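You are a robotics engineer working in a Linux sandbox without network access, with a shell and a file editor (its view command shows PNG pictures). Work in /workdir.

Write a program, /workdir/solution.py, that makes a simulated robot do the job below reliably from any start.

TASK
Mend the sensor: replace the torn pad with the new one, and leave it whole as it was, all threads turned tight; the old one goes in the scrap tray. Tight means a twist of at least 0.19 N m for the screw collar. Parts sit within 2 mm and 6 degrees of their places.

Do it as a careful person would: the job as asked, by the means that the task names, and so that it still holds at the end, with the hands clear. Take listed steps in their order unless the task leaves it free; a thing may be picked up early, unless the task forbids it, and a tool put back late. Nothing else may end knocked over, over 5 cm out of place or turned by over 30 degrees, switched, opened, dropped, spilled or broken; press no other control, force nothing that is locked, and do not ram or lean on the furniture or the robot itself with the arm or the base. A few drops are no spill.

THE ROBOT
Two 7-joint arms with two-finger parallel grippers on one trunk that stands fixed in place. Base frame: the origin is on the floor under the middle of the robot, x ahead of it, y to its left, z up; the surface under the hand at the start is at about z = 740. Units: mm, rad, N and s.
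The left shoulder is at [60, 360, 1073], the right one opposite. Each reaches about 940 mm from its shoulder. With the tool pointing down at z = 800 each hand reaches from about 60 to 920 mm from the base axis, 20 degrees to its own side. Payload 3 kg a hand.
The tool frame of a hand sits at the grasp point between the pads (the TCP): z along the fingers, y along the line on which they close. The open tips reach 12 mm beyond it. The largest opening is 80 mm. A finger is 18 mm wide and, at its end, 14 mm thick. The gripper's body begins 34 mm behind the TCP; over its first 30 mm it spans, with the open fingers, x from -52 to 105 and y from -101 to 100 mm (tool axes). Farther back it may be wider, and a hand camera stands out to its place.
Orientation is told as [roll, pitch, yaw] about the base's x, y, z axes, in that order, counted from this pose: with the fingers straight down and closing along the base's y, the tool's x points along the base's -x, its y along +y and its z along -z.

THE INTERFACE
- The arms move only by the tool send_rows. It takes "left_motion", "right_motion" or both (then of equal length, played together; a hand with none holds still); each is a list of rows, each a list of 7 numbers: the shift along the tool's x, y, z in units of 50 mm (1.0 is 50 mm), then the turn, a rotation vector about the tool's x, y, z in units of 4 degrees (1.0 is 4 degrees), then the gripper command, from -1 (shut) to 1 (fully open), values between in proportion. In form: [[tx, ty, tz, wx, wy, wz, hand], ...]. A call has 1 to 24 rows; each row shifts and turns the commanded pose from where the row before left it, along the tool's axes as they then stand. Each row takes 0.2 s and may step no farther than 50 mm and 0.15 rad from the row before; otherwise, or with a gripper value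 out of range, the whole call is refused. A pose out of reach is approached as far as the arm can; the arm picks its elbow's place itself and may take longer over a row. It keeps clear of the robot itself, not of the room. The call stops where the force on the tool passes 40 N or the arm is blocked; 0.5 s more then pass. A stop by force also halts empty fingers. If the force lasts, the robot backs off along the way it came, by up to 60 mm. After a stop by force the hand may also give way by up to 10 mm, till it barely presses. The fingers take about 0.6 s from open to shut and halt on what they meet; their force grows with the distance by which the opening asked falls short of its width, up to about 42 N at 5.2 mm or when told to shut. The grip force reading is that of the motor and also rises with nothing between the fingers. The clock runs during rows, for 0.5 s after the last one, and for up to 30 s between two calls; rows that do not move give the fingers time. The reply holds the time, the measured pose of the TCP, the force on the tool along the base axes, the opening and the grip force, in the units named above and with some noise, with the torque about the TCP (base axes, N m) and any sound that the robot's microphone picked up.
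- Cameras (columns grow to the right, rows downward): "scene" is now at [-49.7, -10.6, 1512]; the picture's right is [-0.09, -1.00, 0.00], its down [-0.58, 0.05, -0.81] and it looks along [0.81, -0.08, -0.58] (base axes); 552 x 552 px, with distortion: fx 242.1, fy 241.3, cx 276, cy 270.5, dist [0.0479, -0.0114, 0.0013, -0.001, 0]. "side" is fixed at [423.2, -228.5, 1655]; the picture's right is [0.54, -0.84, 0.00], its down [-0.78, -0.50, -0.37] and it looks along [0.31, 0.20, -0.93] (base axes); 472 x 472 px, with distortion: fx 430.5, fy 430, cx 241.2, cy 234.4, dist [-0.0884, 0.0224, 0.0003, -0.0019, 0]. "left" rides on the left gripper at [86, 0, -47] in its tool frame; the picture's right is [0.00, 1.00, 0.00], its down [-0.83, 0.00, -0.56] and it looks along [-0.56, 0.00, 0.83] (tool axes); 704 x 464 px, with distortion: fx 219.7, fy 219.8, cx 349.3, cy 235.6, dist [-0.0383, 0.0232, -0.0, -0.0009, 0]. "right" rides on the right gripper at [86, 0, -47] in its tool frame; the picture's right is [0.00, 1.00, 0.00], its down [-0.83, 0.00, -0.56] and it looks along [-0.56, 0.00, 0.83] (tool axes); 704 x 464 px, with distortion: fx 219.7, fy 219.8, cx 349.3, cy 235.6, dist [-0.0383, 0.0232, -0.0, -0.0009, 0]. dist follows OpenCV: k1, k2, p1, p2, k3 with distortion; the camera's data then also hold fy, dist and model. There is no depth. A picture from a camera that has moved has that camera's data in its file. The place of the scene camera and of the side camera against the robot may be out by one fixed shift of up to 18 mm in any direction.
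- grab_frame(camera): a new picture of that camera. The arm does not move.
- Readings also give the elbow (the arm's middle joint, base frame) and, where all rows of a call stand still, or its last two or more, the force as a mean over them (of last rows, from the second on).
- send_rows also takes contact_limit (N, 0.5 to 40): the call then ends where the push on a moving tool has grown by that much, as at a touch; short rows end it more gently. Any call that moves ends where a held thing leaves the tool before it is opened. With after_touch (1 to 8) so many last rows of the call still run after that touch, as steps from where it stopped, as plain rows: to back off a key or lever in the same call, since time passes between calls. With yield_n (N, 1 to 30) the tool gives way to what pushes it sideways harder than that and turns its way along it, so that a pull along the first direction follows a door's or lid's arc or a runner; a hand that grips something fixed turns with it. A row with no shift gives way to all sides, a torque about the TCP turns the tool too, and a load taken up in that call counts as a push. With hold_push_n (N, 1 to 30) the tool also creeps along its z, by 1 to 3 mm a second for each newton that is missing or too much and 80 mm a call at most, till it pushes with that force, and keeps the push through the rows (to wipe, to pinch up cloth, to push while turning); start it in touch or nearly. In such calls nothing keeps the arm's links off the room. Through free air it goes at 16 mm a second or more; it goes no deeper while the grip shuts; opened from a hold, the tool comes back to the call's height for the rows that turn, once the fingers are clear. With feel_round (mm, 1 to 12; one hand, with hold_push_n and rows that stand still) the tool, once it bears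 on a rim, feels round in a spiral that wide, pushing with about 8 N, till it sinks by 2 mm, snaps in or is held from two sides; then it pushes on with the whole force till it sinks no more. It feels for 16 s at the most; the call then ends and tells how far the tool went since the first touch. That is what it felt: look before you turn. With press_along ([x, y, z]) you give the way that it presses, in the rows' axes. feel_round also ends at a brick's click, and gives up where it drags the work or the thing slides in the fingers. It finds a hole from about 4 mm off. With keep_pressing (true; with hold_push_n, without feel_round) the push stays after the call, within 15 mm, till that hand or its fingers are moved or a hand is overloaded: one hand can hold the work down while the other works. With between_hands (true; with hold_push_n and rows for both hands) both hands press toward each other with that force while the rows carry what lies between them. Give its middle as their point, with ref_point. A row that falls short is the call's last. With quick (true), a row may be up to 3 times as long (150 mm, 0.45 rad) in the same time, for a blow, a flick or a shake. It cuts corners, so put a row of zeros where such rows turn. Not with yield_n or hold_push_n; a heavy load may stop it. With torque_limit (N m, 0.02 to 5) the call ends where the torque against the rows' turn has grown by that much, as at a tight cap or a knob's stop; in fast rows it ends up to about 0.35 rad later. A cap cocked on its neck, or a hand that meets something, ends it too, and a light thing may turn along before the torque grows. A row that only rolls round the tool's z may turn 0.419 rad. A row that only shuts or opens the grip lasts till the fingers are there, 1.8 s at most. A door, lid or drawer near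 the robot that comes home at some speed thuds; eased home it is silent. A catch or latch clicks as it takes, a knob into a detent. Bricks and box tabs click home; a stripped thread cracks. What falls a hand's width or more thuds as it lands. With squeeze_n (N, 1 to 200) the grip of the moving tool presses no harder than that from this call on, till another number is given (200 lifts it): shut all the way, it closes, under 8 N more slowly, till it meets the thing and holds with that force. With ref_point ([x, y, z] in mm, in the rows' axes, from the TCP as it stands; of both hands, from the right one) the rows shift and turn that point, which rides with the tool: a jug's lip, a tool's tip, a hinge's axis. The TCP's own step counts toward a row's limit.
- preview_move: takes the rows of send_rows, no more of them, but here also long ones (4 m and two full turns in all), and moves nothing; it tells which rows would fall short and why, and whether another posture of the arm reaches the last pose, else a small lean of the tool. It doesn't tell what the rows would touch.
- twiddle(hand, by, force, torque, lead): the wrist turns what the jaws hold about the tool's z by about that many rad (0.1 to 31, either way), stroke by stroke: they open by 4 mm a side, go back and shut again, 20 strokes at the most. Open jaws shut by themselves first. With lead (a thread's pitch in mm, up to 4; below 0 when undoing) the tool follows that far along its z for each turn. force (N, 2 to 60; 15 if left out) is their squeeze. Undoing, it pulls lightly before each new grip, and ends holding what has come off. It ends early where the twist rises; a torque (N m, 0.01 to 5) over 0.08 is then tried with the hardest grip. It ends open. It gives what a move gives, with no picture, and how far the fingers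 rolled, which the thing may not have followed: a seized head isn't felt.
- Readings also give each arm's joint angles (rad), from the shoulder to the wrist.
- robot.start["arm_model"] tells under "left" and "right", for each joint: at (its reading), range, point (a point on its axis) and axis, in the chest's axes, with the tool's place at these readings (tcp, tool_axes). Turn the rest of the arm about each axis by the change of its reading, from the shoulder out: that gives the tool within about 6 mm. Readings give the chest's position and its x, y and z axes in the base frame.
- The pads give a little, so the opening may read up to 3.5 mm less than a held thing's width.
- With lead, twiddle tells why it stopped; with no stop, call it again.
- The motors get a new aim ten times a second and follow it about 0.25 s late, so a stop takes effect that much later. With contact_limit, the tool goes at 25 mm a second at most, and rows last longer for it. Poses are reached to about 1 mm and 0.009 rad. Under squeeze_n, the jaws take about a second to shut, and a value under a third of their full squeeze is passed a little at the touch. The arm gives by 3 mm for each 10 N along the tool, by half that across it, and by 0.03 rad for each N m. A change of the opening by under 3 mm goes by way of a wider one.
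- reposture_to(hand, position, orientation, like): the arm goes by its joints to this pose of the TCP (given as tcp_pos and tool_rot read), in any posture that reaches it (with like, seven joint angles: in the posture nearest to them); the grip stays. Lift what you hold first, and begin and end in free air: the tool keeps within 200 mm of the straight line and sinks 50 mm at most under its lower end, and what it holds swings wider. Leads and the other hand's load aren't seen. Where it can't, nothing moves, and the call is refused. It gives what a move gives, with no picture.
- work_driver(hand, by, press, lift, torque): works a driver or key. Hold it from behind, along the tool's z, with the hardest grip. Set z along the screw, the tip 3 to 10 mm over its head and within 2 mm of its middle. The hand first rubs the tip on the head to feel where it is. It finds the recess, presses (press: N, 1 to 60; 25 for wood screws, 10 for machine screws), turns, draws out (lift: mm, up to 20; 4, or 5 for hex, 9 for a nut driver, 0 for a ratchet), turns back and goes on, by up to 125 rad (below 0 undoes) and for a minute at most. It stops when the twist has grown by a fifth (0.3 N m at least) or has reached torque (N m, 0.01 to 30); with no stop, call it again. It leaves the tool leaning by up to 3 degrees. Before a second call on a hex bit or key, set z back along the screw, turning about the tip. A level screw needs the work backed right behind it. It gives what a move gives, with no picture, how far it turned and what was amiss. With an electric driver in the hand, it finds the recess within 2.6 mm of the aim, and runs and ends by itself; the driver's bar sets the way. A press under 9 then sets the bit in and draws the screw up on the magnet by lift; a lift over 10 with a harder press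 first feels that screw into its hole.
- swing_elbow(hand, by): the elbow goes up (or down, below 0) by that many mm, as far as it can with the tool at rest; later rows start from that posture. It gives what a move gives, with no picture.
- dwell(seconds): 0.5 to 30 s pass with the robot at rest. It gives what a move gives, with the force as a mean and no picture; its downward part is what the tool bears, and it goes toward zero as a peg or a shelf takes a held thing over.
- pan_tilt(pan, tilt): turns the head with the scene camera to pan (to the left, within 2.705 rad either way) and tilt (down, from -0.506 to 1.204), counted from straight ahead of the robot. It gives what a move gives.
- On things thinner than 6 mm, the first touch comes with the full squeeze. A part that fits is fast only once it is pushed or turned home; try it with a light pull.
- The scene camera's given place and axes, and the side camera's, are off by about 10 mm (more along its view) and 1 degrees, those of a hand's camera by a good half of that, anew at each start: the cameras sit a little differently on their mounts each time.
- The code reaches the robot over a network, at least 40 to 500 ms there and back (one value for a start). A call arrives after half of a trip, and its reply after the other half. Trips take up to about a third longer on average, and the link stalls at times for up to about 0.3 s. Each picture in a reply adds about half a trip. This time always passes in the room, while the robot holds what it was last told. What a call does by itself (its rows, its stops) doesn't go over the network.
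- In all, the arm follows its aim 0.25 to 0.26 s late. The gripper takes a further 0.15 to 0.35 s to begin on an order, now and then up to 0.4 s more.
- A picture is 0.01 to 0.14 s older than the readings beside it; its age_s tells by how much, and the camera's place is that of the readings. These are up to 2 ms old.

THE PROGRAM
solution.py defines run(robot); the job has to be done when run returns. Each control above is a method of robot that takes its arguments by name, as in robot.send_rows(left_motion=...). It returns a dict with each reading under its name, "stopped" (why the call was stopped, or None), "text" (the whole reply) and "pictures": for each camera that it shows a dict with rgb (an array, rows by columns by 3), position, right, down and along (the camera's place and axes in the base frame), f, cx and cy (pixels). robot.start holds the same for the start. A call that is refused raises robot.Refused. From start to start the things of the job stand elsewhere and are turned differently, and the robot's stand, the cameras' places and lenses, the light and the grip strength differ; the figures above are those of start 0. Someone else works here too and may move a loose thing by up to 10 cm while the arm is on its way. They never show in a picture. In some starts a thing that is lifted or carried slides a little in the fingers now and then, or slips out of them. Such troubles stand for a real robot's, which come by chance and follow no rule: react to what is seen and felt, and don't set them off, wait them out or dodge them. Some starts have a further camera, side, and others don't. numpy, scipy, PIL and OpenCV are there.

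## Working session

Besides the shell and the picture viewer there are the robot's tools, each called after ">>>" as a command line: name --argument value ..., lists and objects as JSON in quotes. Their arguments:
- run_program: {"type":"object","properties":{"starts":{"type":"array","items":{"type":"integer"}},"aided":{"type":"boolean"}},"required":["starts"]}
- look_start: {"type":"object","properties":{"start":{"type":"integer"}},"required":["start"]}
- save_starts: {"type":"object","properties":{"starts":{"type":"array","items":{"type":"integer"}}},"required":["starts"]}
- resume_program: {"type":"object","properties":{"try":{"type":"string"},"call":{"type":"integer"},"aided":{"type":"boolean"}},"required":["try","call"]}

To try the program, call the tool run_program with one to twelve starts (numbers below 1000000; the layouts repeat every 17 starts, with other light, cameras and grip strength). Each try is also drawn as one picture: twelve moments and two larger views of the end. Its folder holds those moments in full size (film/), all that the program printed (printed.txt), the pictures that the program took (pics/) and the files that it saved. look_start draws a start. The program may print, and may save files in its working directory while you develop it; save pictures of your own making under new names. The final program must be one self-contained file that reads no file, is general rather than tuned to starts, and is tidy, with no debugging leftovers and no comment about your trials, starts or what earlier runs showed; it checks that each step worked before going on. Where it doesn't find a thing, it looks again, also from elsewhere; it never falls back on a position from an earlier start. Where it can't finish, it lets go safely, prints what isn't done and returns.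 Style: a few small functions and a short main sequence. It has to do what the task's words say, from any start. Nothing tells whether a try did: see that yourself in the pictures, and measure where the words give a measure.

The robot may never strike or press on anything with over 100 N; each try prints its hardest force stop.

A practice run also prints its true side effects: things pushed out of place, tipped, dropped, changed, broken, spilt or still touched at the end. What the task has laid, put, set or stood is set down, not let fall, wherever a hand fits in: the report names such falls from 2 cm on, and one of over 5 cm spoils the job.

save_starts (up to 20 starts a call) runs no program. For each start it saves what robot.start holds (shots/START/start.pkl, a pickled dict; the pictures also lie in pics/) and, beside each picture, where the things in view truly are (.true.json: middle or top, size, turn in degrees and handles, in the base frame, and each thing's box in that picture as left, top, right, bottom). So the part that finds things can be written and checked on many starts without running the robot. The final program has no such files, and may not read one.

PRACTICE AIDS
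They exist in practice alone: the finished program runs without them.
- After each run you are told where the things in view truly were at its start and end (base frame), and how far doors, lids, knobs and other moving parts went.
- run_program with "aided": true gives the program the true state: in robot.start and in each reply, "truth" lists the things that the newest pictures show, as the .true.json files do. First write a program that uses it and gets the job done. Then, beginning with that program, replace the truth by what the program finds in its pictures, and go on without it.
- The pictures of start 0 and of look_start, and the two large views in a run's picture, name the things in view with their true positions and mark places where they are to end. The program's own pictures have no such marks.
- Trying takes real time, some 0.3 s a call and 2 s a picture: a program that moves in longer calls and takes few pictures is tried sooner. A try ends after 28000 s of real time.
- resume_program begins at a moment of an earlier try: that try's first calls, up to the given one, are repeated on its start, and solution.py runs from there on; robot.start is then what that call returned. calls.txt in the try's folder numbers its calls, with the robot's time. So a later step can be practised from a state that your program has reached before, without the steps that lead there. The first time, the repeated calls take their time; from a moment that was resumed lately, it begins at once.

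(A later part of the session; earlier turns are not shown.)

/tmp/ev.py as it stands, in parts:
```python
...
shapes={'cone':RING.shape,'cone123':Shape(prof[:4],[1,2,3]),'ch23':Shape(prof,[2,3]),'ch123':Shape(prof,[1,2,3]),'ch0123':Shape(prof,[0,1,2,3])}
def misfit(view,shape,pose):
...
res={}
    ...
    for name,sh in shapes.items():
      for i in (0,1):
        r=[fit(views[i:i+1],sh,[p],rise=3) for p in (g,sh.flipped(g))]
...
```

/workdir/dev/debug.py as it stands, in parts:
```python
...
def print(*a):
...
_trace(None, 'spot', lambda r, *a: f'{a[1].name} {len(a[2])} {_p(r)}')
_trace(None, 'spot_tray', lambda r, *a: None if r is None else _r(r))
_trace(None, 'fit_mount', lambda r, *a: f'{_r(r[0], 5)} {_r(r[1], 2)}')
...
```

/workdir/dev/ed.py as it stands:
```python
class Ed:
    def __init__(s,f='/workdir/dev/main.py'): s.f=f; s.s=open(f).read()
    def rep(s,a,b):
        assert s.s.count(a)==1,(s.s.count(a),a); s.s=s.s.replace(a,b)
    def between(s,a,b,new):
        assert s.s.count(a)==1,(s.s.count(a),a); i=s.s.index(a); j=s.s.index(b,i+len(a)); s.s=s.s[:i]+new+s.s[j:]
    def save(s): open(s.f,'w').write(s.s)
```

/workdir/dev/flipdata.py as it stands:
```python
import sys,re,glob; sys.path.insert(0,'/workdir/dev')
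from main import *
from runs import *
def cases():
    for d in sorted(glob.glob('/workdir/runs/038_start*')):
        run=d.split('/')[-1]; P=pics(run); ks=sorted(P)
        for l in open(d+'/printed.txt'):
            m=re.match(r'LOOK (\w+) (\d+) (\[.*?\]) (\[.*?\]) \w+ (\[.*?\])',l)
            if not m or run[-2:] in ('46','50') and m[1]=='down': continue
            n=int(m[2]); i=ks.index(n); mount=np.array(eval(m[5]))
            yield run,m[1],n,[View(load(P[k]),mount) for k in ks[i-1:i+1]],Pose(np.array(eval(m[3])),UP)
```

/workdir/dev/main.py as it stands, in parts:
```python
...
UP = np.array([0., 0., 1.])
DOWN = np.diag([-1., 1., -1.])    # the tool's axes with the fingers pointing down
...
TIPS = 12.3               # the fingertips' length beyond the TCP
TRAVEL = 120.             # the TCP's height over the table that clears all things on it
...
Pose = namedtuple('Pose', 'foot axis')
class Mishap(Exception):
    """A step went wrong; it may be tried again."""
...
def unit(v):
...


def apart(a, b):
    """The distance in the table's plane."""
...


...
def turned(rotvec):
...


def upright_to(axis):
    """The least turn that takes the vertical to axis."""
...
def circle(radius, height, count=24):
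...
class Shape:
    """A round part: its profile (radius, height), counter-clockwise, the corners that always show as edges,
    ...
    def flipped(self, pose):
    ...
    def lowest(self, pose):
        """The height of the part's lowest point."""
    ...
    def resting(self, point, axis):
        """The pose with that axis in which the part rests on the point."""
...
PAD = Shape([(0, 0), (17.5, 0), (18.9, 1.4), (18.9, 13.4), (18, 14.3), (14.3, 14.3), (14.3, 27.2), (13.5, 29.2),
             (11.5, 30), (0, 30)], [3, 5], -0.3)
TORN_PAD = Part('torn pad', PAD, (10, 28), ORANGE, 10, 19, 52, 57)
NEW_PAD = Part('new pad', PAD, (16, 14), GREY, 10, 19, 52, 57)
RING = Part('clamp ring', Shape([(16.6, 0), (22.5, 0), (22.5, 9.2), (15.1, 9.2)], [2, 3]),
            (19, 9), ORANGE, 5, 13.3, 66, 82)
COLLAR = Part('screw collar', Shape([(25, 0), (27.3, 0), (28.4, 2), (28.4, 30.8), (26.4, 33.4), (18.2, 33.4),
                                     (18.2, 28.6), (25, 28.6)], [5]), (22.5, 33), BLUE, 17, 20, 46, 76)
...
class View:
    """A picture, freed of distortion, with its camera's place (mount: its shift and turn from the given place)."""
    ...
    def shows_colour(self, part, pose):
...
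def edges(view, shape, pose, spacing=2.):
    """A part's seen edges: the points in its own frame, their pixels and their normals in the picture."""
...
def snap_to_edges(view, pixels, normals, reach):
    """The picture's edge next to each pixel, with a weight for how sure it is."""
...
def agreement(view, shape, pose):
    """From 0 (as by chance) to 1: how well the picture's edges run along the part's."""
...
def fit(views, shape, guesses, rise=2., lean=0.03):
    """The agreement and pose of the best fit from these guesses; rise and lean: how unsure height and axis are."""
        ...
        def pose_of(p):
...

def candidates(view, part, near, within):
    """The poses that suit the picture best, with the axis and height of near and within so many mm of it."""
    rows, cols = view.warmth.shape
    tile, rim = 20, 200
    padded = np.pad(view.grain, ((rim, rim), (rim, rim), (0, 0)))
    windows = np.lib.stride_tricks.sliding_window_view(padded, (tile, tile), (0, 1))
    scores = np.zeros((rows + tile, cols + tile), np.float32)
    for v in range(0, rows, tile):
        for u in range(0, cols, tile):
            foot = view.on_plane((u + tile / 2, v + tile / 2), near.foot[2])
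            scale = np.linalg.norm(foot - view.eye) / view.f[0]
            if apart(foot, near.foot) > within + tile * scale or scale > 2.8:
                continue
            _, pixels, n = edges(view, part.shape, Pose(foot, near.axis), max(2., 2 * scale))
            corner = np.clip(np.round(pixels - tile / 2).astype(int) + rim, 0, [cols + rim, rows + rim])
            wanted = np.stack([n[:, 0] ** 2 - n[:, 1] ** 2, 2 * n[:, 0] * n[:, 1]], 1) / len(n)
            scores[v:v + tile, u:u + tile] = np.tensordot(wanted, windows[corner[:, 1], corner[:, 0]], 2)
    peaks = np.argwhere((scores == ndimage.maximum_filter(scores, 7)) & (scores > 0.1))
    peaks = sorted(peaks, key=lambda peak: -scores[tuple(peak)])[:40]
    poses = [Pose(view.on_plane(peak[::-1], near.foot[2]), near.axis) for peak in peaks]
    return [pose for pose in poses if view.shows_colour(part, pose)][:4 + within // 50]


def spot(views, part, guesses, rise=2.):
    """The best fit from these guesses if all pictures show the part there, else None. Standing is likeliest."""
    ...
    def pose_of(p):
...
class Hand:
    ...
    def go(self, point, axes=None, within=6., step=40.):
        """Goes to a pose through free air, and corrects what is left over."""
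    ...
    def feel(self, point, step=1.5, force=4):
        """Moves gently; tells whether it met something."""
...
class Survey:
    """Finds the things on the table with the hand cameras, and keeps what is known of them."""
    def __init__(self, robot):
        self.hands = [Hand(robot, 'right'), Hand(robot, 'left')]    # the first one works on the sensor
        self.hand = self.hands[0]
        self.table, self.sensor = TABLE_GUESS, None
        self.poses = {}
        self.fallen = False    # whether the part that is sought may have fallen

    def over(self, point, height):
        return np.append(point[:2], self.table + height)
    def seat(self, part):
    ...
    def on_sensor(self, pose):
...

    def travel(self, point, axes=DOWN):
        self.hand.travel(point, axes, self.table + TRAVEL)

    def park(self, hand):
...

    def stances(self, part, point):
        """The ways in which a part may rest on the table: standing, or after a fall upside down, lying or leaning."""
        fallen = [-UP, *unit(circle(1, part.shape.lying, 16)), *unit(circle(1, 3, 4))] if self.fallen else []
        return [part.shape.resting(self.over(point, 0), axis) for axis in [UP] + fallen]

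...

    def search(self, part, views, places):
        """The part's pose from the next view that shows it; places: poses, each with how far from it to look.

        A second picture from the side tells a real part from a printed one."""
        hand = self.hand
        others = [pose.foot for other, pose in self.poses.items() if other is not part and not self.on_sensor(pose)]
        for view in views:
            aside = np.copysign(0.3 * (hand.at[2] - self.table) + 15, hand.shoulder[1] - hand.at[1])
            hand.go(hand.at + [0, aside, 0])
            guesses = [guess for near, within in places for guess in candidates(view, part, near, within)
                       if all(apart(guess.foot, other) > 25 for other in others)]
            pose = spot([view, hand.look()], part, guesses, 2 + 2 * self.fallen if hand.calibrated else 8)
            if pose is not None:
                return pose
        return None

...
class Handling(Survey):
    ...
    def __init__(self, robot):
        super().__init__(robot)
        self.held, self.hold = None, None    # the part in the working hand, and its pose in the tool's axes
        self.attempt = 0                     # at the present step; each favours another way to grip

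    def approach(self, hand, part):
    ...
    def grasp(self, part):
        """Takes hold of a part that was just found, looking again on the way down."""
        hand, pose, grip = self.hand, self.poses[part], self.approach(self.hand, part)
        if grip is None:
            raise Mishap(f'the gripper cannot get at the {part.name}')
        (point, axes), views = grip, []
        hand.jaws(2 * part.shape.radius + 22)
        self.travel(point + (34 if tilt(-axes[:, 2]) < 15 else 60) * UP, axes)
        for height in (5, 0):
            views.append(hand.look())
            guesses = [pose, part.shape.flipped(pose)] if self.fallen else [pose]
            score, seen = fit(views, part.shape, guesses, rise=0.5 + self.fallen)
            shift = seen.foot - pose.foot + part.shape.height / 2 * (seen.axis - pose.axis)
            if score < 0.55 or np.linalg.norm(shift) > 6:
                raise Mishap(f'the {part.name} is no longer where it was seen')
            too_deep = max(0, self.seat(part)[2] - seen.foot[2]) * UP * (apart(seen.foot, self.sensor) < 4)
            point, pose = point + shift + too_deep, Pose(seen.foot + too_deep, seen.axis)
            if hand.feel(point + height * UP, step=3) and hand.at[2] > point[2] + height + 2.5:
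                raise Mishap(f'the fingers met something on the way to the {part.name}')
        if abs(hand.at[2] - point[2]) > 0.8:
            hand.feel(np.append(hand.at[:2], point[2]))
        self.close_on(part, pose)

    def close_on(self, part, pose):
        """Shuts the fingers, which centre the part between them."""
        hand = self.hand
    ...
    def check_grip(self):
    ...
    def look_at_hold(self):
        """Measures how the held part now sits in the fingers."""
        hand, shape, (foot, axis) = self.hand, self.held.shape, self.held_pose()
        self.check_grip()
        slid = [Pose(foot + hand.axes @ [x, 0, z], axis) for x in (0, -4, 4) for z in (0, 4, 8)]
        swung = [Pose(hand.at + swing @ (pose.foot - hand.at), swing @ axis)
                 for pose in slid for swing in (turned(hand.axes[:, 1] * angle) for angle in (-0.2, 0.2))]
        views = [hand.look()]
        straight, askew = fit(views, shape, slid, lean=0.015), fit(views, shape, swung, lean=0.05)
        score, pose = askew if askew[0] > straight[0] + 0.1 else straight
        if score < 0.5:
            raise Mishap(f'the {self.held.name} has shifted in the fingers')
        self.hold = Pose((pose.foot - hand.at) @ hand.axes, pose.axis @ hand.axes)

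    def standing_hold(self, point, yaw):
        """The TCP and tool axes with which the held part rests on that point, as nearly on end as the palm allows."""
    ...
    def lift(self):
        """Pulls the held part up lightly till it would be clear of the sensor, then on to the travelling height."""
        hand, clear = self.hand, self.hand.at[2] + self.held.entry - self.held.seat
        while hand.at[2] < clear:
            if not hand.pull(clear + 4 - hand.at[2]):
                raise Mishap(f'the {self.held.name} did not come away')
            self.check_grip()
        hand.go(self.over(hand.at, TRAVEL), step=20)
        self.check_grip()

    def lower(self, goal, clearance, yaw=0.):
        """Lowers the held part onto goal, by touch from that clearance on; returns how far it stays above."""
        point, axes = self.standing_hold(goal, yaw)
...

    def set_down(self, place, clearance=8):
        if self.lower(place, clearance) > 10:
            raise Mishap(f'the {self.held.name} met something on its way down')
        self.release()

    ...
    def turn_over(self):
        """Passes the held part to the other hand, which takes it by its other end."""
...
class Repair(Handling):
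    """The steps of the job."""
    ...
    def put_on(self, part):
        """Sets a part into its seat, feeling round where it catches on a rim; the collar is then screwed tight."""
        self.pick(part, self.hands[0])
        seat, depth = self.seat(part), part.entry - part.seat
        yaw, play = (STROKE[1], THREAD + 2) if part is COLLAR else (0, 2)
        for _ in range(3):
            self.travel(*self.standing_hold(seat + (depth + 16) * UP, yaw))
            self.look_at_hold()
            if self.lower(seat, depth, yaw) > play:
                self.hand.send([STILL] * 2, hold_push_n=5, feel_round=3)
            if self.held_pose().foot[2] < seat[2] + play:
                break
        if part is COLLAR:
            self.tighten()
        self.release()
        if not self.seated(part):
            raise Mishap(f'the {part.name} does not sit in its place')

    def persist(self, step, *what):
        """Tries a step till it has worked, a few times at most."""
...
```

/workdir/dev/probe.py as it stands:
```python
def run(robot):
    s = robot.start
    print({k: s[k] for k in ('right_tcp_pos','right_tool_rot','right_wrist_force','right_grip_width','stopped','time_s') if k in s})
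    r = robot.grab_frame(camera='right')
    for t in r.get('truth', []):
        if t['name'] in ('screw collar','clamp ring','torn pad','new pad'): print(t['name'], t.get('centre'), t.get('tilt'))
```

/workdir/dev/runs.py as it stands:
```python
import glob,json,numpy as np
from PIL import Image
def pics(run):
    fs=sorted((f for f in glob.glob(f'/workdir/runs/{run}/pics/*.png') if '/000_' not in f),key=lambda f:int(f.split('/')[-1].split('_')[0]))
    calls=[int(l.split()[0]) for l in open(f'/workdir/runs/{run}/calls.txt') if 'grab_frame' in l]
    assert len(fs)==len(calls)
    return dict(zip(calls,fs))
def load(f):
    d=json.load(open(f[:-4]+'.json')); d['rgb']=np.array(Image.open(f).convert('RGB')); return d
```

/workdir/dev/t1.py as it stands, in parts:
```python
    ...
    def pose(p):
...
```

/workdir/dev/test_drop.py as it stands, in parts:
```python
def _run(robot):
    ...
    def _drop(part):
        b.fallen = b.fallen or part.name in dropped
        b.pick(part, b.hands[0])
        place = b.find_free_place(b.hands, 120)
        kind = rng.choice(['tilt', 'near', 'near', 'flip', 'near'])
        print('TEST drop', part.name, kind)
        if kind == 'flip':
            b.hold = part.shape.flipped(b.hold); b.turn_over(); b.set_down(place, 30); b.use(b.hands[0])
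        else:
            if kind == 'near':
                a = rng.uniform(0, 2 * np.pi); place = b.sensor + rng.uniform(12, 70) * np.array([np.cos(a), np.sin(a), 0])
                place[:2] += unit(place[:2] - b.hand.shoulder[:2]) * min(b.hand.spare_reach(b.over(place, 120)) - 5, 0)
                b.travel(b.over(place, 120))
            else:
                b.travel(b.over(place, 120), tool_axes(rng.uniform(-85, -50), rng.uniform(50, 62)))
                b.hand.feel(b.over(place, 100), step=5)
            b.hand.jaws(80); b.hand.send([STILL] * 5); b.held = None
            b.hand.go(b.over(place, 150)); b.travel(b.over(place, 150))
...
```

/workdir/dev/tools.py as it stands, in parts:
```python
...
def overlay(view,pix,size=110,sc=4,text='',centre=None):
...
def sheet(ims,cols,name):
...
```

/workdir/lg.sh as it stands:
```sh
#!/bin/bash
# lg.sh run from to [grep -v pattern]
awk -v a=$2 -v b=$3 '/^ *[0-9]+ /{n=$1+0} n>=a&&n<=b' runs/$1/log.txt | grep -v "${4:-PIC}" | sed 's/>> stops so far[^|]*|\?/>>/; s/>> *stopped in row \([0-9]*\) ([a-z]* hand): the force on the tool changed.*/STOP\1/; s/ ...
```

```bash
cd /workdir && python3 - <<'E'
import sys; sys.path.insert(0,'dev')
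from ed import Ed
e=Ed()
e.rep("""            foot, axis = pose_of(start + x * spread)
            frame = upright_to(axis)
""","""            foot, axis = pose_of(start + x * spread)
            frame = turned(np.cross(pose.axis, axis)) @ upright_to(pose.axis)
""")
e.save()
E
sed -i 's/for i in (0,1):/for i in (1,):/' /tmp/ev.py && cat >> /tmp/ev.py <<'E'
res={}
for run,tag,n,views,g in cases():
    for name,sh in shapes.items():
        r=[fit(views,sh,[p],rise=1.5) for p in (g,sh.flipped(g))]
        m=[sum(misfit(v,sh,p) for v in views) for s,p in r]
        res.setdefault((name,'both',tag),[]).append(np.log(m[1]/m[0]))
        res.setdefault((name,'agree',tag),[]).append(r[0][0]-r[1][0])
for k in sorted(res):
    v=np.array(res[k]); print(k,len(v),np.round([v.min(),np.median(v),v.max()],3))
E
time python3 /tmp/ev.py
```

```text
('ch0123', 1, 'down') 28 [-1.582 -0.96  -0.449]
('ch0123', 1, 'up') 36 [1.775 2.271 3.057]
('ch0123', 1, 'upscore') 36 [0.922 0.963 0.98 ]
('ch123', 1, 'down') 28 [-2.149 -1.368 -0.822]
('ch123', 1, 'up') 36 [1.466 1.985 2.762]
('ch123', 1, 'upscore') 36 [0.942 0.964 0.98 ]
('ch23', 1, 'down') 28 [-2.43  -1.818 -1.534]
('ch23', 1, 'up') 36 [1.592 2.162 3.027]
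('ch23', 1, 'upscore') 36 [0.942 0.965 0.981]
('cone', 1, 'down') 28 [-2.185 -1.501 -1.03 ]
('cone', 1, 'up') 36 [1.472 2.033 2.781]
('cone', 1, 'upscore') 36 [0.936 0.961 0.981]
('cone123', 1, 'down') 28 [-1.792 -1.054 -0.619]
('cone123', 1, 'up') 36 [1.223 1.784 2.573]
('cone123', 1, 'upscore') 36 [0.936 0.961 0.98 ]
('ch0123', 'agree', 'down') 28 [-0.034  0.012  0.069]
('ch0123', 'agree', 'up') 36 [0.002 0.024 0.06 ]
('ch0123', 'both', 'down') 28 [-0.983 -0.666 -0.32 ]
('ch0123', 'both', 'up') 36 [1.333 1.982 2.419]
('ch123', 'agree', 'down') 28 [-0.028 -0.003  0.009]
('ch123', 'agree', 'up') 36 [0.019 0.031 0.044]
('ch123', 'both', 'down') 28 [-1.561 -1.213 -0.755]
('ch123', 'both', 'up') 36 [0.934 1.49  1.959]
('ch23', 'agree', 'down') 28 [-0.059 -0.001  0.016]
('ch23', 'agree', 'up') 36 [0.019 0.038 0.054]
('ch23', 'both', 'down') 28 [-1.88  -1.428 -0.923]
('ch23', 'both', 'up') 36 [1.051 1.687 2.299]
('cone', 'agree', 'down') 28 [-0.04   0.008  0.019]
('cone', 'agree', 'up') 36 [0.037 0.053 0.067]
('cone', 'both', 'down') 28 [-1.558 -1.058 -0.667]
('cone', 'both', 'up') 36 [1.169 1.792 2.358]
('cone123', 'agree', 'down') 28 [-0.033 -0.     0.014]
('cone123', 'agree', 'up') 36 [0.034 0.046 0.059]
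('cone123', 'both', 'down') 28 [-1.274 -0.823 -0.476]
('cone123', 'both', 'up') 36 [1.012 1.43  2.02 ]
real	1m3.324s
user	1m1.247s
sys	0m0.695s
```

```bash
cd /workdir && python3 - <<'E'
import sys; sys.path.insert(0,'dev')
from ed import Ed
e=Ed()
e.rep("Shape([(16.6, 0), (22.5, 0), (22.5, 9.2), (15.1, 9.2)], [2, 3])","Shape([(16.6, 0), (22.5, 0), (22.5, 9.2), (15.1, 9.2), (15.1, 1.5)], [2, 3])")
e.rep('''def candidates(view, part, near, within):''','''def way_up(view, shape, pose):
    """This pose or its flip, whichever has its edges nearer to those of a close picture; for ends that look alike."""
    def misfit(guess):
        _, pixels, normals = edges(view, shape, fit([view], shape, [guess], rise=3)[1])
        found, sure = snap_to_edges(view, pixels, normals, 2.5)
        return np.average(((found - pixels) ** 2).sum(1), weights=sure + 1e-6)

    return min(pose, shape.flipped(pose), key=misfit)


def candidates(view, part, near, within):''')
e.rep('''        self.poses = {}
        self.fallen = False    # whether the part that is sought may have fallen
''','''        self.poses = {}
        self.held = None       # the part in the working hand
        self.fallen = False    # whether the part that is sought may have fallen
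''')
e.rep('''    def travel(self, point, axes=DOWN):
        self.hand.travel(point, axes, self.table + TRAVEL)
''','''    def safe_height(self):
        """The TCP's height at which a held part clears the sensor even if it has slid down to the fingertips."""
        return max(TRAVEL, self.held.entry + self.held.shape.height + TIPS + 15) if self.held else TRAVEL

    def travel(self, point, axes=DOWN):
        self.hand.travel(point, axes, self.table + self.safe_height())
''')
e.between('''    def stances(self, part, point):''','''    def search(''','''    def stances(self, part, point, height=0.):
        """The ways in which a part may rest at that height: standing, or after a fall upside down, lying or leaning."""
        fallen = [-UP, *unit(circle(1, part.shape.lying, 16)), *unit(circle(1, 3, 4))] if self.fallen else []
        return [part.shape.resting(self.over(point, height), axis) for axis in [UP] + fallen]

    def perches(self, part):
        """The ways in which a fallen part may have come to rest in the sensor or on its mouth."""
        level = [(rise, UP) for rise in (0, 4, 8, 12, 20)]
        askew = [(rise, axis) for rise in (6, 14, 26) for axis in unit(circle(1, 2.5, 6))]
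        sunk = [Pose(self.seat(part) + rise * UP, axis) for rise, axis in level + askew]
        return sunk + self.stances(part, self.sensor, part.entry - 3) if self.fallen else []

''')
e.rep('''        self.held, self.hold = None, None    # the part in the working hand, and its pose in the tool's axes
        self.attempt = 0                     # at the present step; each favours another way to grip
''','''        self.hold = None    # the held part's pose in the tool's axes
        self.attempt = 0    # at the present step; each favours another way to grip
''')
e.rep('''            hand.feel(np.append(hand.at[:2], point[2]))
        self.close_on(part, pose)
''','''            hand.feel(np.append(hand.at[:2], point[2]))
        if part is RING and not self.on_sensor(pose):
            pose = way_up(views[-1], part.shape, pose)
        self.close_on(part, pose)
''')
e.rep('''for x in (0, -4, 4) for z in (0, 4, 8)]''','''for x in (0, -4, 4) for z in np.arange(0, shape.height, 4)]''')
e.rep('''then on to the travelling height."""''','''then on to a safe height."""''')
e.rep('''        hand.go(self.over(hand.at, TRAVEL), step=20)
        self.check_grip()

    def lower(self, goal, clearance, yaw=0.):
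''','''        hand.go(self.over(hand.at, self.safe_height()), step=20)
        self.check_grip()

    def bring_over(self, goal, yaw=0.):
        """Carries the held part till it hangs over goal, and looks at it there."""
        point, axes = self.standing_hold(goal, yaw)
        self.travel(self.over(point, self.safe_height()), axes)
        self.look_at_hold()

    def lower(self, goal, clearance, yaw=0.):
''')
e.rep('''    def set_down(self, place, clearance=8):
''','''    def set_down(self, place, clearance=8):
        self.bring_over(place)
''')
e.rep('''            self.travel(*self.standing_hold(seat + (depth + 16) * UP, yaw))
            self.look_at_hold()
''','''            self.bring_over(seat, yaw)
            if self.hold.foot[2] > part.grip + 8:
                raise Mishap(f'the {part.name} has slid too far in the fingers')
''')
e.save()
E
awk 'length>120{print FILENAME": "FNR": "length}' dev/main.py; python3 -m pyflakes dev/main.py 2>/dev/null
cat > /tmp/ev3.py <<'E'
import sys,time; sys.path.insert(0,'/workdir/dev')
from main import *
from runs import *
import types
# 1. the lying pad on the sensor
P=pics('032_start133')
mount=np.array([-1.83345556e+00,3.75880834e-01,9.34992799e+00,-5.56623183e-03,4.74750054e-04,-4.37451326e-03])
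s=Survey.__new__(Survey); s.table=740.; s.sensor=np.array([670.6,49.6,740]); s.fallen=True
for a,b in ((285,287),(107,109),(320,322)):
    t=time.time(); vs=[View(load(P[k]),mount) for k in (a,b)]
    near=Pose(s.seat(TORN_PAD),UP)
    places=[(near,30)]+[(p,110) for p in s.stances(TORN_PAD,near.foot)]+[(p,15) for p in s.perches(TORN_PAD)]
    g=[x for n,w in places for x in candidates(vs[0],TORN_PAD,n,w)]
    p=spot(vs,TORN_PAD,g,4)
    print(a,len(g),p and (np.round(p.foot+15*p.axis,1),np.round(p.axis,2),[round(agreement(v,PAD,p),2) for v in vs]),round(time.time()-t,1))
# 2. the ring's way up in ordinary tries
n=bad=0
for d in sorted(glob.glob('/workdir/runs/02[67]_start*')+glob.glob('/workdir/runs/03[12]_start*')):
    run=d.split('/')[-1]; P=pics(run)
    for k,f in P.items():
        j=json.load(open(f[:-4]+'.json'))
        if not 795<j['position'][2]<812: continue
        v=View(load(f),np.zeros(6)); tcp=v.eye+v.axes@[0,45,87]; tcp[2]=740
        g=[x for r in (-8,-4,0,4,8) for x in candidates(v,RING,Pose(tcp+r*UP,UP),15)[:1]]
        if not g: continue
        sc,p=fit([v],RING.shape,g,rise=6)
        if sc<0.85 or apart(p.foot,tcp)>20: continue
        n+=1
        if way_up(v,RING.shape,p).axis[2]<0: print('flipped',run,k)
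print(n)
E
time python3 /tmp/ev3.py
```

```text
285 290 None 21.6
107 295 (array([595.7,  55.7, 759.5]), array([-0.3 , -0.05,  0.95]), [0.78, 0.69]) 22.4
320 290 None 22.1
flipped 031_start125 143
flipped 031_start125 264
flipped 032_start129 146
flipped 032_start129 302
flipped 032_start129 318
flipped 032_start129 335
flipped 032_start133 149
flipped 032_start133 228
46
real	1m47.249s
user	1m37.119s
sys	0m0.674s
```

```bash
cd /workdir && cp dev/probe.py solution.py && tail -5 runs/031_start125/calls.txt && tail -5 runs/032_start129/calls.txt
```

```text
352 638.3 s send_rows
353 638.5 s grab_frame
354 642.1 s send_rows
355 642.2 s grab_frame
356 646.9 s send_rows
419 824.5 s send_rows
420 824.8 s grab_frame
421 828.6 s send_rows
422 828.9 s grab_frame
423 833.0 s send_rows
```

>>> resume_program --try "031_start125" --call 354 --aided true

```text
start 125: the program ran to its end; ended at 642 s after 1 calls; force stops 0; side effects: none; picture: runs/039_start125/film.png
truly, at the start (base frame, mm): new pad middle [791.0, -60.0, 755.0], turned -16.0 degrees; clamp ring middle [720.0, 0.0, 810.0], turned -90.0 degrees; screw collar middle [720.0, 0.0, 802.0], turned -90.0 degrees; torn pad middle [720.0, 0.0, 807.0], turned -90.0 degrees; scrap top [655.0, 165.0, 744.0], turned -104.0 degrees; spares dish middle [615.0, -193.0, 747.0], turned -70.0 degrees; scrap tray middle [655.0, 165.0, 754.0], turned -104.0 degrees; cradle bracket middle [480.0, -60.0, 760.0], turned 91.0 degrees
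truly, at the end (base frame, mm): new pad middle [720.0, 0.0, 807.0], turned -15.0 degrees; clamp ring middle [719.0, 0.0, 810.0], turned 0.0 degrees; screw collar middle [720.0, 0.0, 802.0], turned -45.0 degrees; torn pad middle [657.0, 165.0, 759.0], turned -90.0 degrees; scrap top [655.0, 165.0, 744.0], turned -104.0 degrees; scrap tray middle [655.0, 165.0, 754.0], turned -104.0 degrees; spares dish middle [615.0, -193.0, 747.0], turned -70.0 degrees; touch sensor leaflet middle [975.0, 54.0, 873.0], turned -80.0 degrees; cradle bracket middle [480.0, -60.0, 760.0], turned 91.0 degrees
{'right_tcp_pos': [720.2, 0.8, 860.2], 'right_tool_rot': [0.003, 0.0, -0.347], 'right_wrist_force': [0.6, 0.8, -0.5], 'right_grip_width': 73.4, 'stopped': None, 'time_s': 642.1}
new pad [720.0, 0.0, 807.0] 0
clamp ring [719.0, 0.0, 810.0] 180
screw collar [720.0, 0.0, 802.0] 0
torn pad [657.0, 165.0, 759.0] 0
```

>>> resume_program --try "032_start129" --call 421 --aided true

```text
start 129: the program ran to its end; ended at 829 s after 1 calls; force stops 0; side effects: none; picture: runs/040_start129/film.png
truly, at the start (base frame, mm): new pad middle [740.0, -239.0, 755.0], turned 176.0 degrees; clamp ring middle [670.0, -150.0, 810.0], turned -90.0 degrees; screw collar middle [670.0, -150.0, 802.0], turned -90.0 degrees; torn pad middle [670.0, -150.0, 807.0], turned -90.0 degrees; scrap top [743.0, 48.0, 744.0], turned -77.0 degrees; spares dish middle [594.0, -321.0, 747.0], turned -111.0 degrees; cradle bracket middle [430.0, -210.0, 760.0], turned 92.0 degrees; scrap tray middle [743.0, 48.0, 754.0], turned -77.0 degrees
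truly, at the end (base frame, mm): new pad middle [670.0, -150.0, 807.0], turned 176.0 degrees; clamp ring middle [670.0, -150.0, 810.0], turned -85.0 degrees; screw collar middle [670.0, -150.0, 802.0], turned -46.0 degrees; torn pad middle [744.0, 48.0, 759.0], turned -81.0 degrees; scrap top [743.0, 48.0, 744.0], turned -77.0 degrees; spares dish middle [594.0, -321.0, 747.0], turned -111.0 degrees; scrap tray middle [743.0, 48.0, 754.0], turned -77.0 degrees; cradle bracket middle [430.0, -210.0, 760.0], turned 92.0 degrees; touch sensor leaflet middle [958.0, -161.0, 873.0], turned -95.0 degrees; roller middle [590.0, 825.0, 770.0], turned -90.0 degrees
{'right_tcp_pos': [669.6, -149.5, 859.7], 'right_tool_rot': [0.002, 0.0, -0.347], 'right_wrist_force': [0.2, -0.3, 0.4], 'right_grip_width': 74.1, 'stopped': None, 'time_s': 828.6}
new pad [670.0, -150.0, 807.0] 0
clamp ring [670.0, -150.0, 810.0] 180
screw collar [670.0, -150.0, 802.0] 0
torn pad [744.0, 48.0, 759.0] 0
```

```bash
cd /workdir && cp dev/main.py solution.py && cat > /tmp/ev4.py <<'E'
import sys,time; sys.path.insert(0,'/workdir/dev')
from main import *
from runs import *
from tools import overlay,sheet
P=pics('032_start133')
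mount=np.array([-1.83345556e+00,3.75880834e-01,9.34992799e+00,-5.56623183e-03,4.74750054e-04,-4.37451326e-03])
vs=[View(load(P[k]),mount) for k in (285,287)]
c=np.array([658.6,52.6,811])
r=sorted((fit(vs,PAD,[Pose(c-15*a,a)],4,0.15) for a in unit(np.vstack([circle(1,z,16) for z in (-0.3,0,0.3)]))),key=lambda x:-x[0])
for s,p in r[:4]: print(round(s,2),np.round(p.foot,1),np.round(p.axis,2),vs[0].shows_colour(TORN_PAD,p),PAD.lowest(p))
sheet([overlay(v,edges(v,PAD,r[0][1])[1],size=130,sc=4) for v in vs],2,'ring.png')
def misfit(view,shape,guess):
    _, pixels, normals = edges(view, shape, fit([view], shape, [guess], rise=3)[1])
    found, sure = snap_to_edges(view, pixels, normals, 2.5)
    return np.average(((found - pixels) ** 2).sum(1), weights=sure + 1e-6)
out=[]
for d in sorted(glob.glob('/workdir/runs/02[67]_start*')+glob.glob('/workdir/runs/03[12]_start*')):
    run=d.split('/')[-1]; P=pics(run)
    for k,f in P.items():
        j=json.load(open(f[:-4]+'.json'))
        if not 795+66<j['position'][2]<812+66 or k<60: continue
        v=View(load(f),np.zeros(6)); tcp=v.eye+v.axes@[0,45,87]; tcp[2]=806
        g=[x for r in (-8,-4,0,4,8) for x in candidates(v,RING,Pose(tcp+r*UP,UP),15)[:1]]
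        if not g: continue
        sc,p=fit([v],RING.shape,g,rise=6)
        if sc<0.6 or apart(p.foot,tcp)>20: continue
        out.append(np.log(misfit(v,RING.shape,RING.shape.flipped(p))/misfit(v,RING.shape,p)))
print(len(out),np.round(np.sort(out),1))
E
time python3 /tmp/ev4.py
```

```text
0.53 [673.6  51.8 810. ] [-1.    0.06  0.08] True 791.2767936615219
0.51 [673.5  52.6 808.4] [-0.98 -0.02  0.19] True 790.0879770321959
0.31 [653.   39.2 814.9] [ 0.38  0.88 -0.27] True 793.1310165384388
0.31 [673.3  52.1 816.2] [-0.96  0.04 -0.29] True 794.2365310101594
38 [0.2 0.3 0.4 0.4 0.4 0.5 0.5 0.5 0.5 0.5 0.5 0.5 0.5 0.5 0.6 0.6 0.6 0.6
 0.6 0.6 0.6 0.6 0.6 0.6 0.6 0.6 0.6 0.7 0.7 0.7 0.7 0.7 0.7 0.7 0.7 0.8
 0.8 1.1]
real	0m23.352s
user	0m23.346s
sys	0m0.355s
```

View /workdir/pics/ring.png

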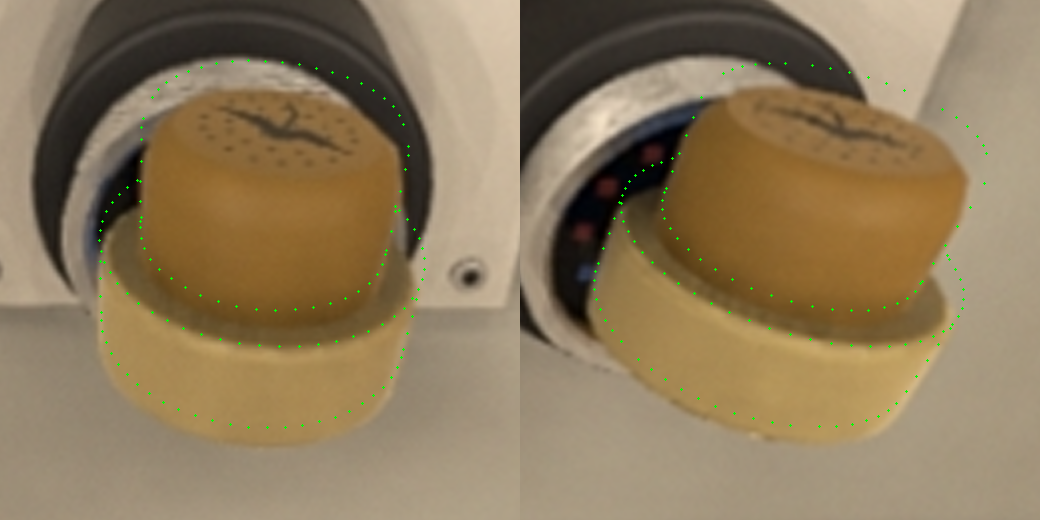

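```bash
cd /workdir && cat > /tmp/ev5.py <<'E'
import sys,time; sys.path.insert(0,'/workdir/dev')
from main import *
from runs import *
P=pics('032_start133')
mount=np.array([-1.83345556e+00,3.75880834e-01,9.34992799e+00,-5.56623183e-03,4.74750054e-04,-4.37451326e-03])
sensor=np.array([670.6,49.6,740])
for a,b in ((285,287),(107,109)):
  vs=[View(load(P[k]),mount) for k in (a,b)]
  c=np.array([661.6,52.6,811])
  r=sorted((fit(vs,PAD,[Pose(c-15*a,a)],4,0.15) for a in unit(np.vstack([circle(1,z,16) for z in (-0.3,0,0.3)]))),key=lambda x:-x[0])
  for s,p in r[:2]: print('from truth',round(s,2),np.round(p.foot+15*p.axis,1),np.round(p.axis,2),PAD.lowest(p))
  for h in (50,54,57):
    for z in (-0.3,0,0.3):
      t=time.time()
      g=[(i,x) for ax in unit(circle(1,z,16)) for i,x in enumerate(candidates(vs[0],TORN_PAD,PAD.resting(sensor+h*UP,ax),15))]
      r=sorted(((fit(vs,PAD,[x],4,0.15),i) for i,x in g),key=lambda x:-x[0][0])
      print(h,z,len(g),[(round(s,2),i) for (s,p),i in r[:3]],round(time.time()-t,1))
E
time python3 /tmp/ev5.py
```

```text
from truth 0.8 [661.7  52.5 811.2] [-1.    0.08  0.01] 792.1305912190128
from truth 0.72 [662.1  52.6 810.6] [-0.99  0.04  0.13] 790.1275735485415
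50 -0.3 64 [(0.5, 3), (0.47, 0), (0.47, 0)] 2.3
50 0 64 [(0.8, 0), (0.53, 0), (0.48, 0)] 2.3
50 0.3 60 [(0.72, 0), (0.47, 1), (0.45, 0)] 2.2
54 -0.3 62 [(0.56, 3), (0.55, 3), (0.53, 1)] 2.2
54 0 64 [(0.8, 0), (0.55, 0), (0.52, 1)] 2.3
54 0.3 63 [(0.48, 0), (0.45, 1), (0.42, 2)] 2.3
57 -0.3 63 [(0.53, 0), (0.5, 0), (0.5, 0)] 2.2
57 0 63 [(0.51, 2), (0.45, 1), (0.45, 1)] 2.3
57 0.3 58 [(0.45, 1), (0.42, 1), (0.4, 0)] 2.2
from truth 0.71 [659.7  52.2 812.1] [-0.99  0.08  0.07] 792.2476637718829
from truth 0.65 [659.7  52.7 811. ] [-0.98  0.06  0.17] 790.0694629127814
50 -0.3 64 [(0.47, 1), (0.44, 0), (0.42, 3)] 2.3
50 0 64 [(0.81, 0), (0.57, 1), (0.52, 0)] 2.4
50 0.3 63 [(0.67, 0), (0.43, 0), (0.43, 1)] 2.3
54 -0.3 63 [(0.64, 2), (0.57, 3), (0.51, 0)] 2.3
54 0 64 [(0.64, 0), (0.53, 1), (0.44, 0)] 2.4
54 0.3 62 [(0.49, 0), (0.39, 0), (0.36, 2)] 2.3
57 -0.3 62 [(0.56, 3), (0.5, 0), (0.49, 1)] 2.4
57 0 61 [(0.51, 1), (0.5, 0), (0.4, 2)] 2.3
57 0.3 57 [(0.39, 0), (0.36, 2), (0.34, 1)] 2.1
real	0m44.511s
user	0m44.327s
sys	0m0.096s
```

```bash
cd /workdir && python3 - <<'E'
import sys; sys.path.insert(0,'dev')
from ed import Ed
e=Ed()
e.between('''    def stances(self, part, point, height=0.):''','''    def search(''','''    def stances(self, part, point):
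        """The ways in which a part may rest on the table: standing, or after a fall upside down, lying or leaning."""
        fallen = [-UP, *unit(circle(1, part.shape.lying, 16)), *unit(circle(1, 3, 4))] if self.fallen else []
        return [part.shape.resting(self.over(point, 0), axis) for axis in [UP] + fallen]

    def perches(self, part):
        """The ways in which a fallen part may have come to rest in the sensor or on its mouth."""
        level = [Pose(self.seat(part) + rise * UP, UP) for rise in (0, 4, 8, 12, 20)]
        askew = [Pose(self.seat(part) + rise * UP, axis) for rise in (6, 14, 26) for axis in unit(circle(1, 2.5, 6))]
        axes = unit(np.vstack([-UP] + [circle(1, slope, 16) for slope in (-0.3, 0, 0.4, 1)]))
        tipped = [part.shape.resting(self.over(self.sensor, part.entry - 6), axis) for axis in axes]
        return level + askew + tipped if self.fallen else []

''')
e.rep("        if part is RING and not self.on_sensor(pose):\n","        if part is RING and (self.fallen or not self.on_sensor(pose)):\n")
e.save()
E
cat > dev/test_resume.py <<'E'

def _run(robot):
    b = Repair(robot)
    b.table, b.sensor = 740., np.array([670.6, 49.6, 740.])
    b.hand.mount, b.hand.calibrated = np.array([-1.8335, 0.3759, 9.3499, -5.566e-03, 4.7475e-04, -4.3745e-03]), True
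    b.poses = {COLLAR: Pose(np.array([458., 208, 740]), UP), RING: Pose(np.array([503., 100, 740]), UP), TORN_PAD: Pose(b.seat(TORN_PAD), UP)}
    for step in [(b.scrap, TORN_PAD), (b.put_on, NEW_PAD), (b.put_on, RING), (b.put_on, COLLAR)]:
        b.persist(*step)
    print('TEST ok')
E
sed -i "s/^_trace(None, 'spot_tray'/_trace(None, 'way_up', lambda r, *a: _p(r))\n_trace(None, 'spot_tray'/" dev/debug.py
cat dev/main.py dev/debug.py dev/test_resume.py > solution.py
```

```text
(no output)
```

>>> resume_program --try "032_start133" --call 280 --aided true

```text
start 133: the program ran to its end; ended at 1173 s after 288 calls; force stops 0; side effects: none; picture: runs/041_start133/film.png
truly, at the start (base frame, mm): new pad middle [673.0, -198.0, 755.0], turned -14.0 degrees; clamp ring middle [670.0, 50.0, 810.0], turned -90.0 degrees; screw collar middle [670.0, 50.0, 802.0], turned -90.0 degrees; torn pad middle [670.0, 50.0, 807.0], turned -90.0 degrees; scrap top [613.0, 233.0, 744.0], turned -116.0 degrees; scrap tray middle [613.0, 233.0, 754.0], turned -116.0 degrees; spares dish middle [552.0, -77.0, 747.0], turned -73.0 degrees; cradle bracket middle [430.0, -10.0, 760.0], turned 91.0 degrees
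truly, at the end (base frame, mm): new pad middle [670.0, 50.0, 807.0], turned -14.0 degrees; clamp ring middle [669.0, 50.0, 810.0], turned 11.0 degrees; screw collar middle [670.0, 50.0, 802.0], turned -141.0 degrees; torn pad middle [615.0, 232.0, 759.0], turned 169.0 degrees; scrap top [613.0, 233.0, 744.0], turned -116.0 degrees; spares dish middle [552.0, -77.0, 747.0], turned -73.0 degrees; scrap tray middle [613.0, 233.0, 754.0], turned -116.0 degrees; touch sensor leaflet middle [912.0, 69.0, 873.0], turned -87.0 degrees; cradle bracket middle [430.0, -10.0, 760.0], turned 91.0 degrees
Trouble: the torn pad was not found.
Trouble: the screw collar has slid too far in the fingers.
TEST ok
```

```bash
cd /workdir && grep -n "way_up\|look_at_hold \|!!!\|= spot\|= lower" runs/041_start133/log.txt | cut -c1-170; grep "^ *\*" runs/041_start133/log.txt | grep -o "clamp ring\[[^]]*\]t[0-9]*" | tail -1; ./lg.sh 041_start133 38 75 | cut -c1-170
```

```text
4:     = spot_tray [614.6, 233.6, 744.0]
12:     = spot torn pad 8 None
17:     = spot torn pad 8 None
22:     = spot torn pad 13 None
27:     = spot torn pad 6 None
32:     = spot torn pad 7 None
37:     = spot torn pad 5 None
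42:     = spot torn pad 12 None
47:     = spot torn pad 7 None
48:!!! Trouble: the torn pad was not found.
57:     = spot torn pad 459 [675.4, 51.2, 811.9] tilt 93.2 dir 175
60:     = spot_tray [616.6, 239.6, 744.0]
63:     = spot_tray [614.6, 233.6, 744.0]
73:     = spot torn pad 454 [675.5, 51.1, 811.9] tilt 93.1 dir 175
97:     = look_at_hold [-5.4, 0.1, 10.1] [36.2, -0.5]
112:     = lower 4.1
129:     = spot torn pad 43 [440.4, -169.3, 738.6] tilt 0.6
149:     = look_at_hold [-0.6, -0.1, 18.4] [0.4, 0.2]
158:     = lower -0.4
176:     = spot torn pad 42 [441.0, -155.8, 740.8] tilt 0.9
180:     = spot torn pad 1 [441.2, -155.5, 740.6] tilt 0.4
210:     = spot_tray [614.6, 231.6, 744.0]
216:     = look_at_hold [1.1, 0.0, 20.7] [0.7, -0.2]
229:     = lower 1.4
248:     = spot torn pad 136 [615.8, 231.6, 744.7] tilt 0.9
251:     = spot_tray [614.6, 231.6, 744.0]
258:     = spot new pad 12 [673.2, -197.2, 740.1] tilt 0.5
265:     = spot new pad 2 [673.8, -198.1, 740.2] tilt 0.3
285:     = look_at_hold [-0.9, -0.4, 18.8] [1.5, -0.1]
293:     = lower 0.9
308:     = spot clamp ring 2 [506.4, 99.5, 739.5] tilt 0.5
320:     = way_up [506.2, 99.5, 740.0] tilt 0.2
332:     = look_at_hold [-0.3, -0.3, 13.9] [-0.2, 0.0]
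343:     = lower -0.3
357:     = spot screw collar 2 [454.0, 206.9, 739.7] tilt 0.2
377:     = look_at_hold [2.3, -0.8, 42.7] [-0.2, -0.2]
378:!!! Trouble: the screw collar has slid too far in the fingers.
406:     = spot screw collar 72 [531.1, 58.5, 739.5] tilt 0.2
428:     = look_at_hold [-0.1, -0.4, 20.1] [0.1, -0.1]
441:     = lower 4.4
493:!!! TEST ok
clamp ring[669, 50, 810]t0
 38 640s let_go>jaws R[537.3,191.4,959.6] r[0.1,-0.3,0] F[1,0,-1] T0.01 w79.8 
 39 642s let_go R[537.3,191.4,959.6] r[0.1,-0.3,0] F[-0,-0,0] T0.02 w79.8 
 40 644s scrap>in_tray>find>go R[686.7,47.6,860] r[0.1,-0.3,0] F[-0,-1,1] T-0.01 w79.8 
 42 646s scrap>in_tray>find>search>go R[688.3,-2.5,860.6] r[0.1,-0.3,0] F[-1,-0,1] T0.04 w79.8 
     = fit 0.81 [675.4,51.2,811.9] tilt 93.2 dir 175
     = spot torn pad 459 [675.4,51.2,811.9] tilt 93.2 dir 175
 44 669s scrap>in_tray>tray_near>go R[674.9,51.3,899.5] r[0.1,-0.3,0] F[0,0,1] T-0.02 w79.8 
     = spot_tray [616.6,239.6,744]
 46 672s scrap>find_tray>go R[587.3,151.1,1000.6] r[0.1,-0.3,0] F[0,-1,-0] T-0.02 w79.8 
     = spot_tray [614.6,233.6,744]
 48 674s scrap>find_free_place>go R[509.8,48.8,998.1] r[0.1,-0.3,0] F[0,0,0] T-0.02 w79.8 
     = find_free_place [442.6,-156.4,740]
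 50 677s scrap>pick>take>find>go R[690.2,49.7,860.7] r[0.1,-0.3,0] F[0,-1,-1] T-0.01 w79.8 
 52 679s scrap>pick>take>find>search>go R[690.2,-1.4,860.3] r[0.1,-0.3,0] F[-1,1,0] T0.01 w79.8 
     = fit 0.83 [675.5,51.1,811.9] tilt 93.1 dir 175
     = fit 0.82 [675.8,51.3,811.2] tilt 89.6 dir 175
     = spot torn pad 454 [675.5,51.1,811.9] tilt 93.1 dir 175
 54 703s scrap>pick>take>grasp>jaws R[690.2,-1.4,860.2] r[0.1,-0.3,0] F[-0,-0,-0] T0.01 w59.8 
 55 706s scrap>pick>take>grasp>go R[663.8,52.1,874.5] r[0.6,-51.2,-5.9] F[-0,-0,-1] T0.0 w59.8 
     = fit 0.88 [677.2,51.1,811.5] tilt 90.9 dir 175
 57 711s scrap>pick>take>grasp>feel R[665.7,52.8,819.8] r[0.6,-51.2,-5.9] F[-0,0,0] T-0.03 w59.8 
     = fit 0.67 [677,51.3,811.3] tilt 89.9 dir 175
 59 713s scrap>pick>take>grasp>feel R[664.5,52.8,814.3] r[0.6,-51.2,-5.9] F[1,-1,1] T0.01 w59.8 
 60 715s scrap>pick>take>grasp>close_on>jaws R[664.5,52.8,814.3] r[0.6,-51.2,-5.9] F[0,0,-0] T0.0 w36.6 
 61 717s scrap>pick>take>lift>pull>feel R[665,52.6,823.4] r[0.6,-51.2,-5.9] F[0,0,-0] T-0.01 w36.6 
   * torn pad[661,53,820]t90
 62 719s scrap>pick>take>lift>go R[665.3,53.1,859.8] r[0.6,-51.2,-5.9] F[1,0,-0] T0.0 w36.6 
   * torn pad[661,53,857]t90
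 63 721s scrap>pick>find_free_place>go R[507.7,48.7,1000.8] r[0,0,0] F[0,0,1] T0.0 w36.6 
   * torn pad[502,49,1002]t39
     = find_free_place [442.6,-170.4,740]
 65 724s scrap>pick>set_down>bring_over>go R[446.2,-169.3,859.2] r[-1.1,38.6,-0.5] F[-0,-0,-0] T0.01 w36.6 
   * torn pad[443,-169,863]t1
   * torn pad[443,-169,863]t0
     = fit 0.89 [444.1,-169.4,847.9] tilt 0.7
     = fit 0.87 [443.9,-169.5,845] tilt 7.6
     = look_at_hold [-5.4,0.1,10.1] [36.2,-0.5]
 67 728s scrap>pick>set_down>lower>go R[444.5,-171.2,790.6] r[-0.6,39.2,-0.3] F[-1,1,-0] T-0.02 w36.6 
   * torn pad[441,-171,795]t1
 68 730s scrap>pick>set_down>lower>feel R[444.3,-170.1,784.9] r[-0.6,39.2,-0.3] F[-0,0,-1] T0.03 w36.6 
   * torn pad[441,-170,789]t1
 69 732s scrap>pick>set_down>lower>feel R[444.9,-169.5,776.8] r[-0.6,39.2,-0.3] F[1,-1,-1] T-0.04 w36.6 
   * torn pad[442,-170,781]t1
 70 734s scrap>pick>set_down>lower>feel R[445.7,-170.9,770.7] r[-0.6,39.2,-0.3] F[0,0,-0] T-0.03 w36.6 
   * torn pad[442,-171,775]t1
 71 736s scrap>pick>set_down>lower>feel R[444.1,-170.5,762.7] r[-0.6,39.2,-0.3] F[0,0,0] T0.03 w36.6 
   * torn pad[441,-170,767]t1
 72 738s scrap>pick>set_down>lower>feel R[445.1,-170.3,756.3] r[-0.6,39.2,-0.3] F[0,-1,-1] T-0.02 w36.6 
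   * torn pad[442,-170,761]t1
 73 740s scrap>pick>set_down>lower>feel R[444.8,-170.4,755.4] r[-0.5,39.2,-0.3] F[1,-2,0] T-0.02 w36.6 STOP3
   * torn pad[442,-170,760]t1
     = lower 4.1
 74 741s scrap>pick>set_down>release>jaws R[444.9,-170.4,755.5] r[-0.5,39.2,-0.3] F[-0,0,1] T0.01 w52.6 
   * torn pad[439,-169,755]t0
 75 744s scrap>pick>set_down>release>go R[445.4,-171.2,859.5] r[-0.6,39.2,-0.3] F[-1,0,-0] T0.02 w52.6 
```

```bash
cd /workdir && python3 - <<'E'
import sys; sys.path.insert(0,'dev')
from ed import Ed
e=Ed('/workdir/dev/test_drop.py')
e.rep("b.turn_over(); b.set_down(place, 30)","b.turn_over(); b.hold = part.shape.flipped(b.hold); b.set_down(place, 30)")
e.save()
E
cat > dev/tilts.sh <<'E'
#!/bin/bash
for d in runs/$1_start*; do echo -n "${d#runs/}: "; for p in "new pad" "clamp ring" "screw collar" "torn pad"; do grep "^ *\*" $d/log.txt | grep -o "$p\[[^]]*\]t[0-9]*" | tail -1 | tr '\n' ' '; done; echo; done
E
chmod +x dev/tilts.sh; cat dev/main.py dev/debug.py dev/test_drop.py > solution.py
```

```text
(no output)
```

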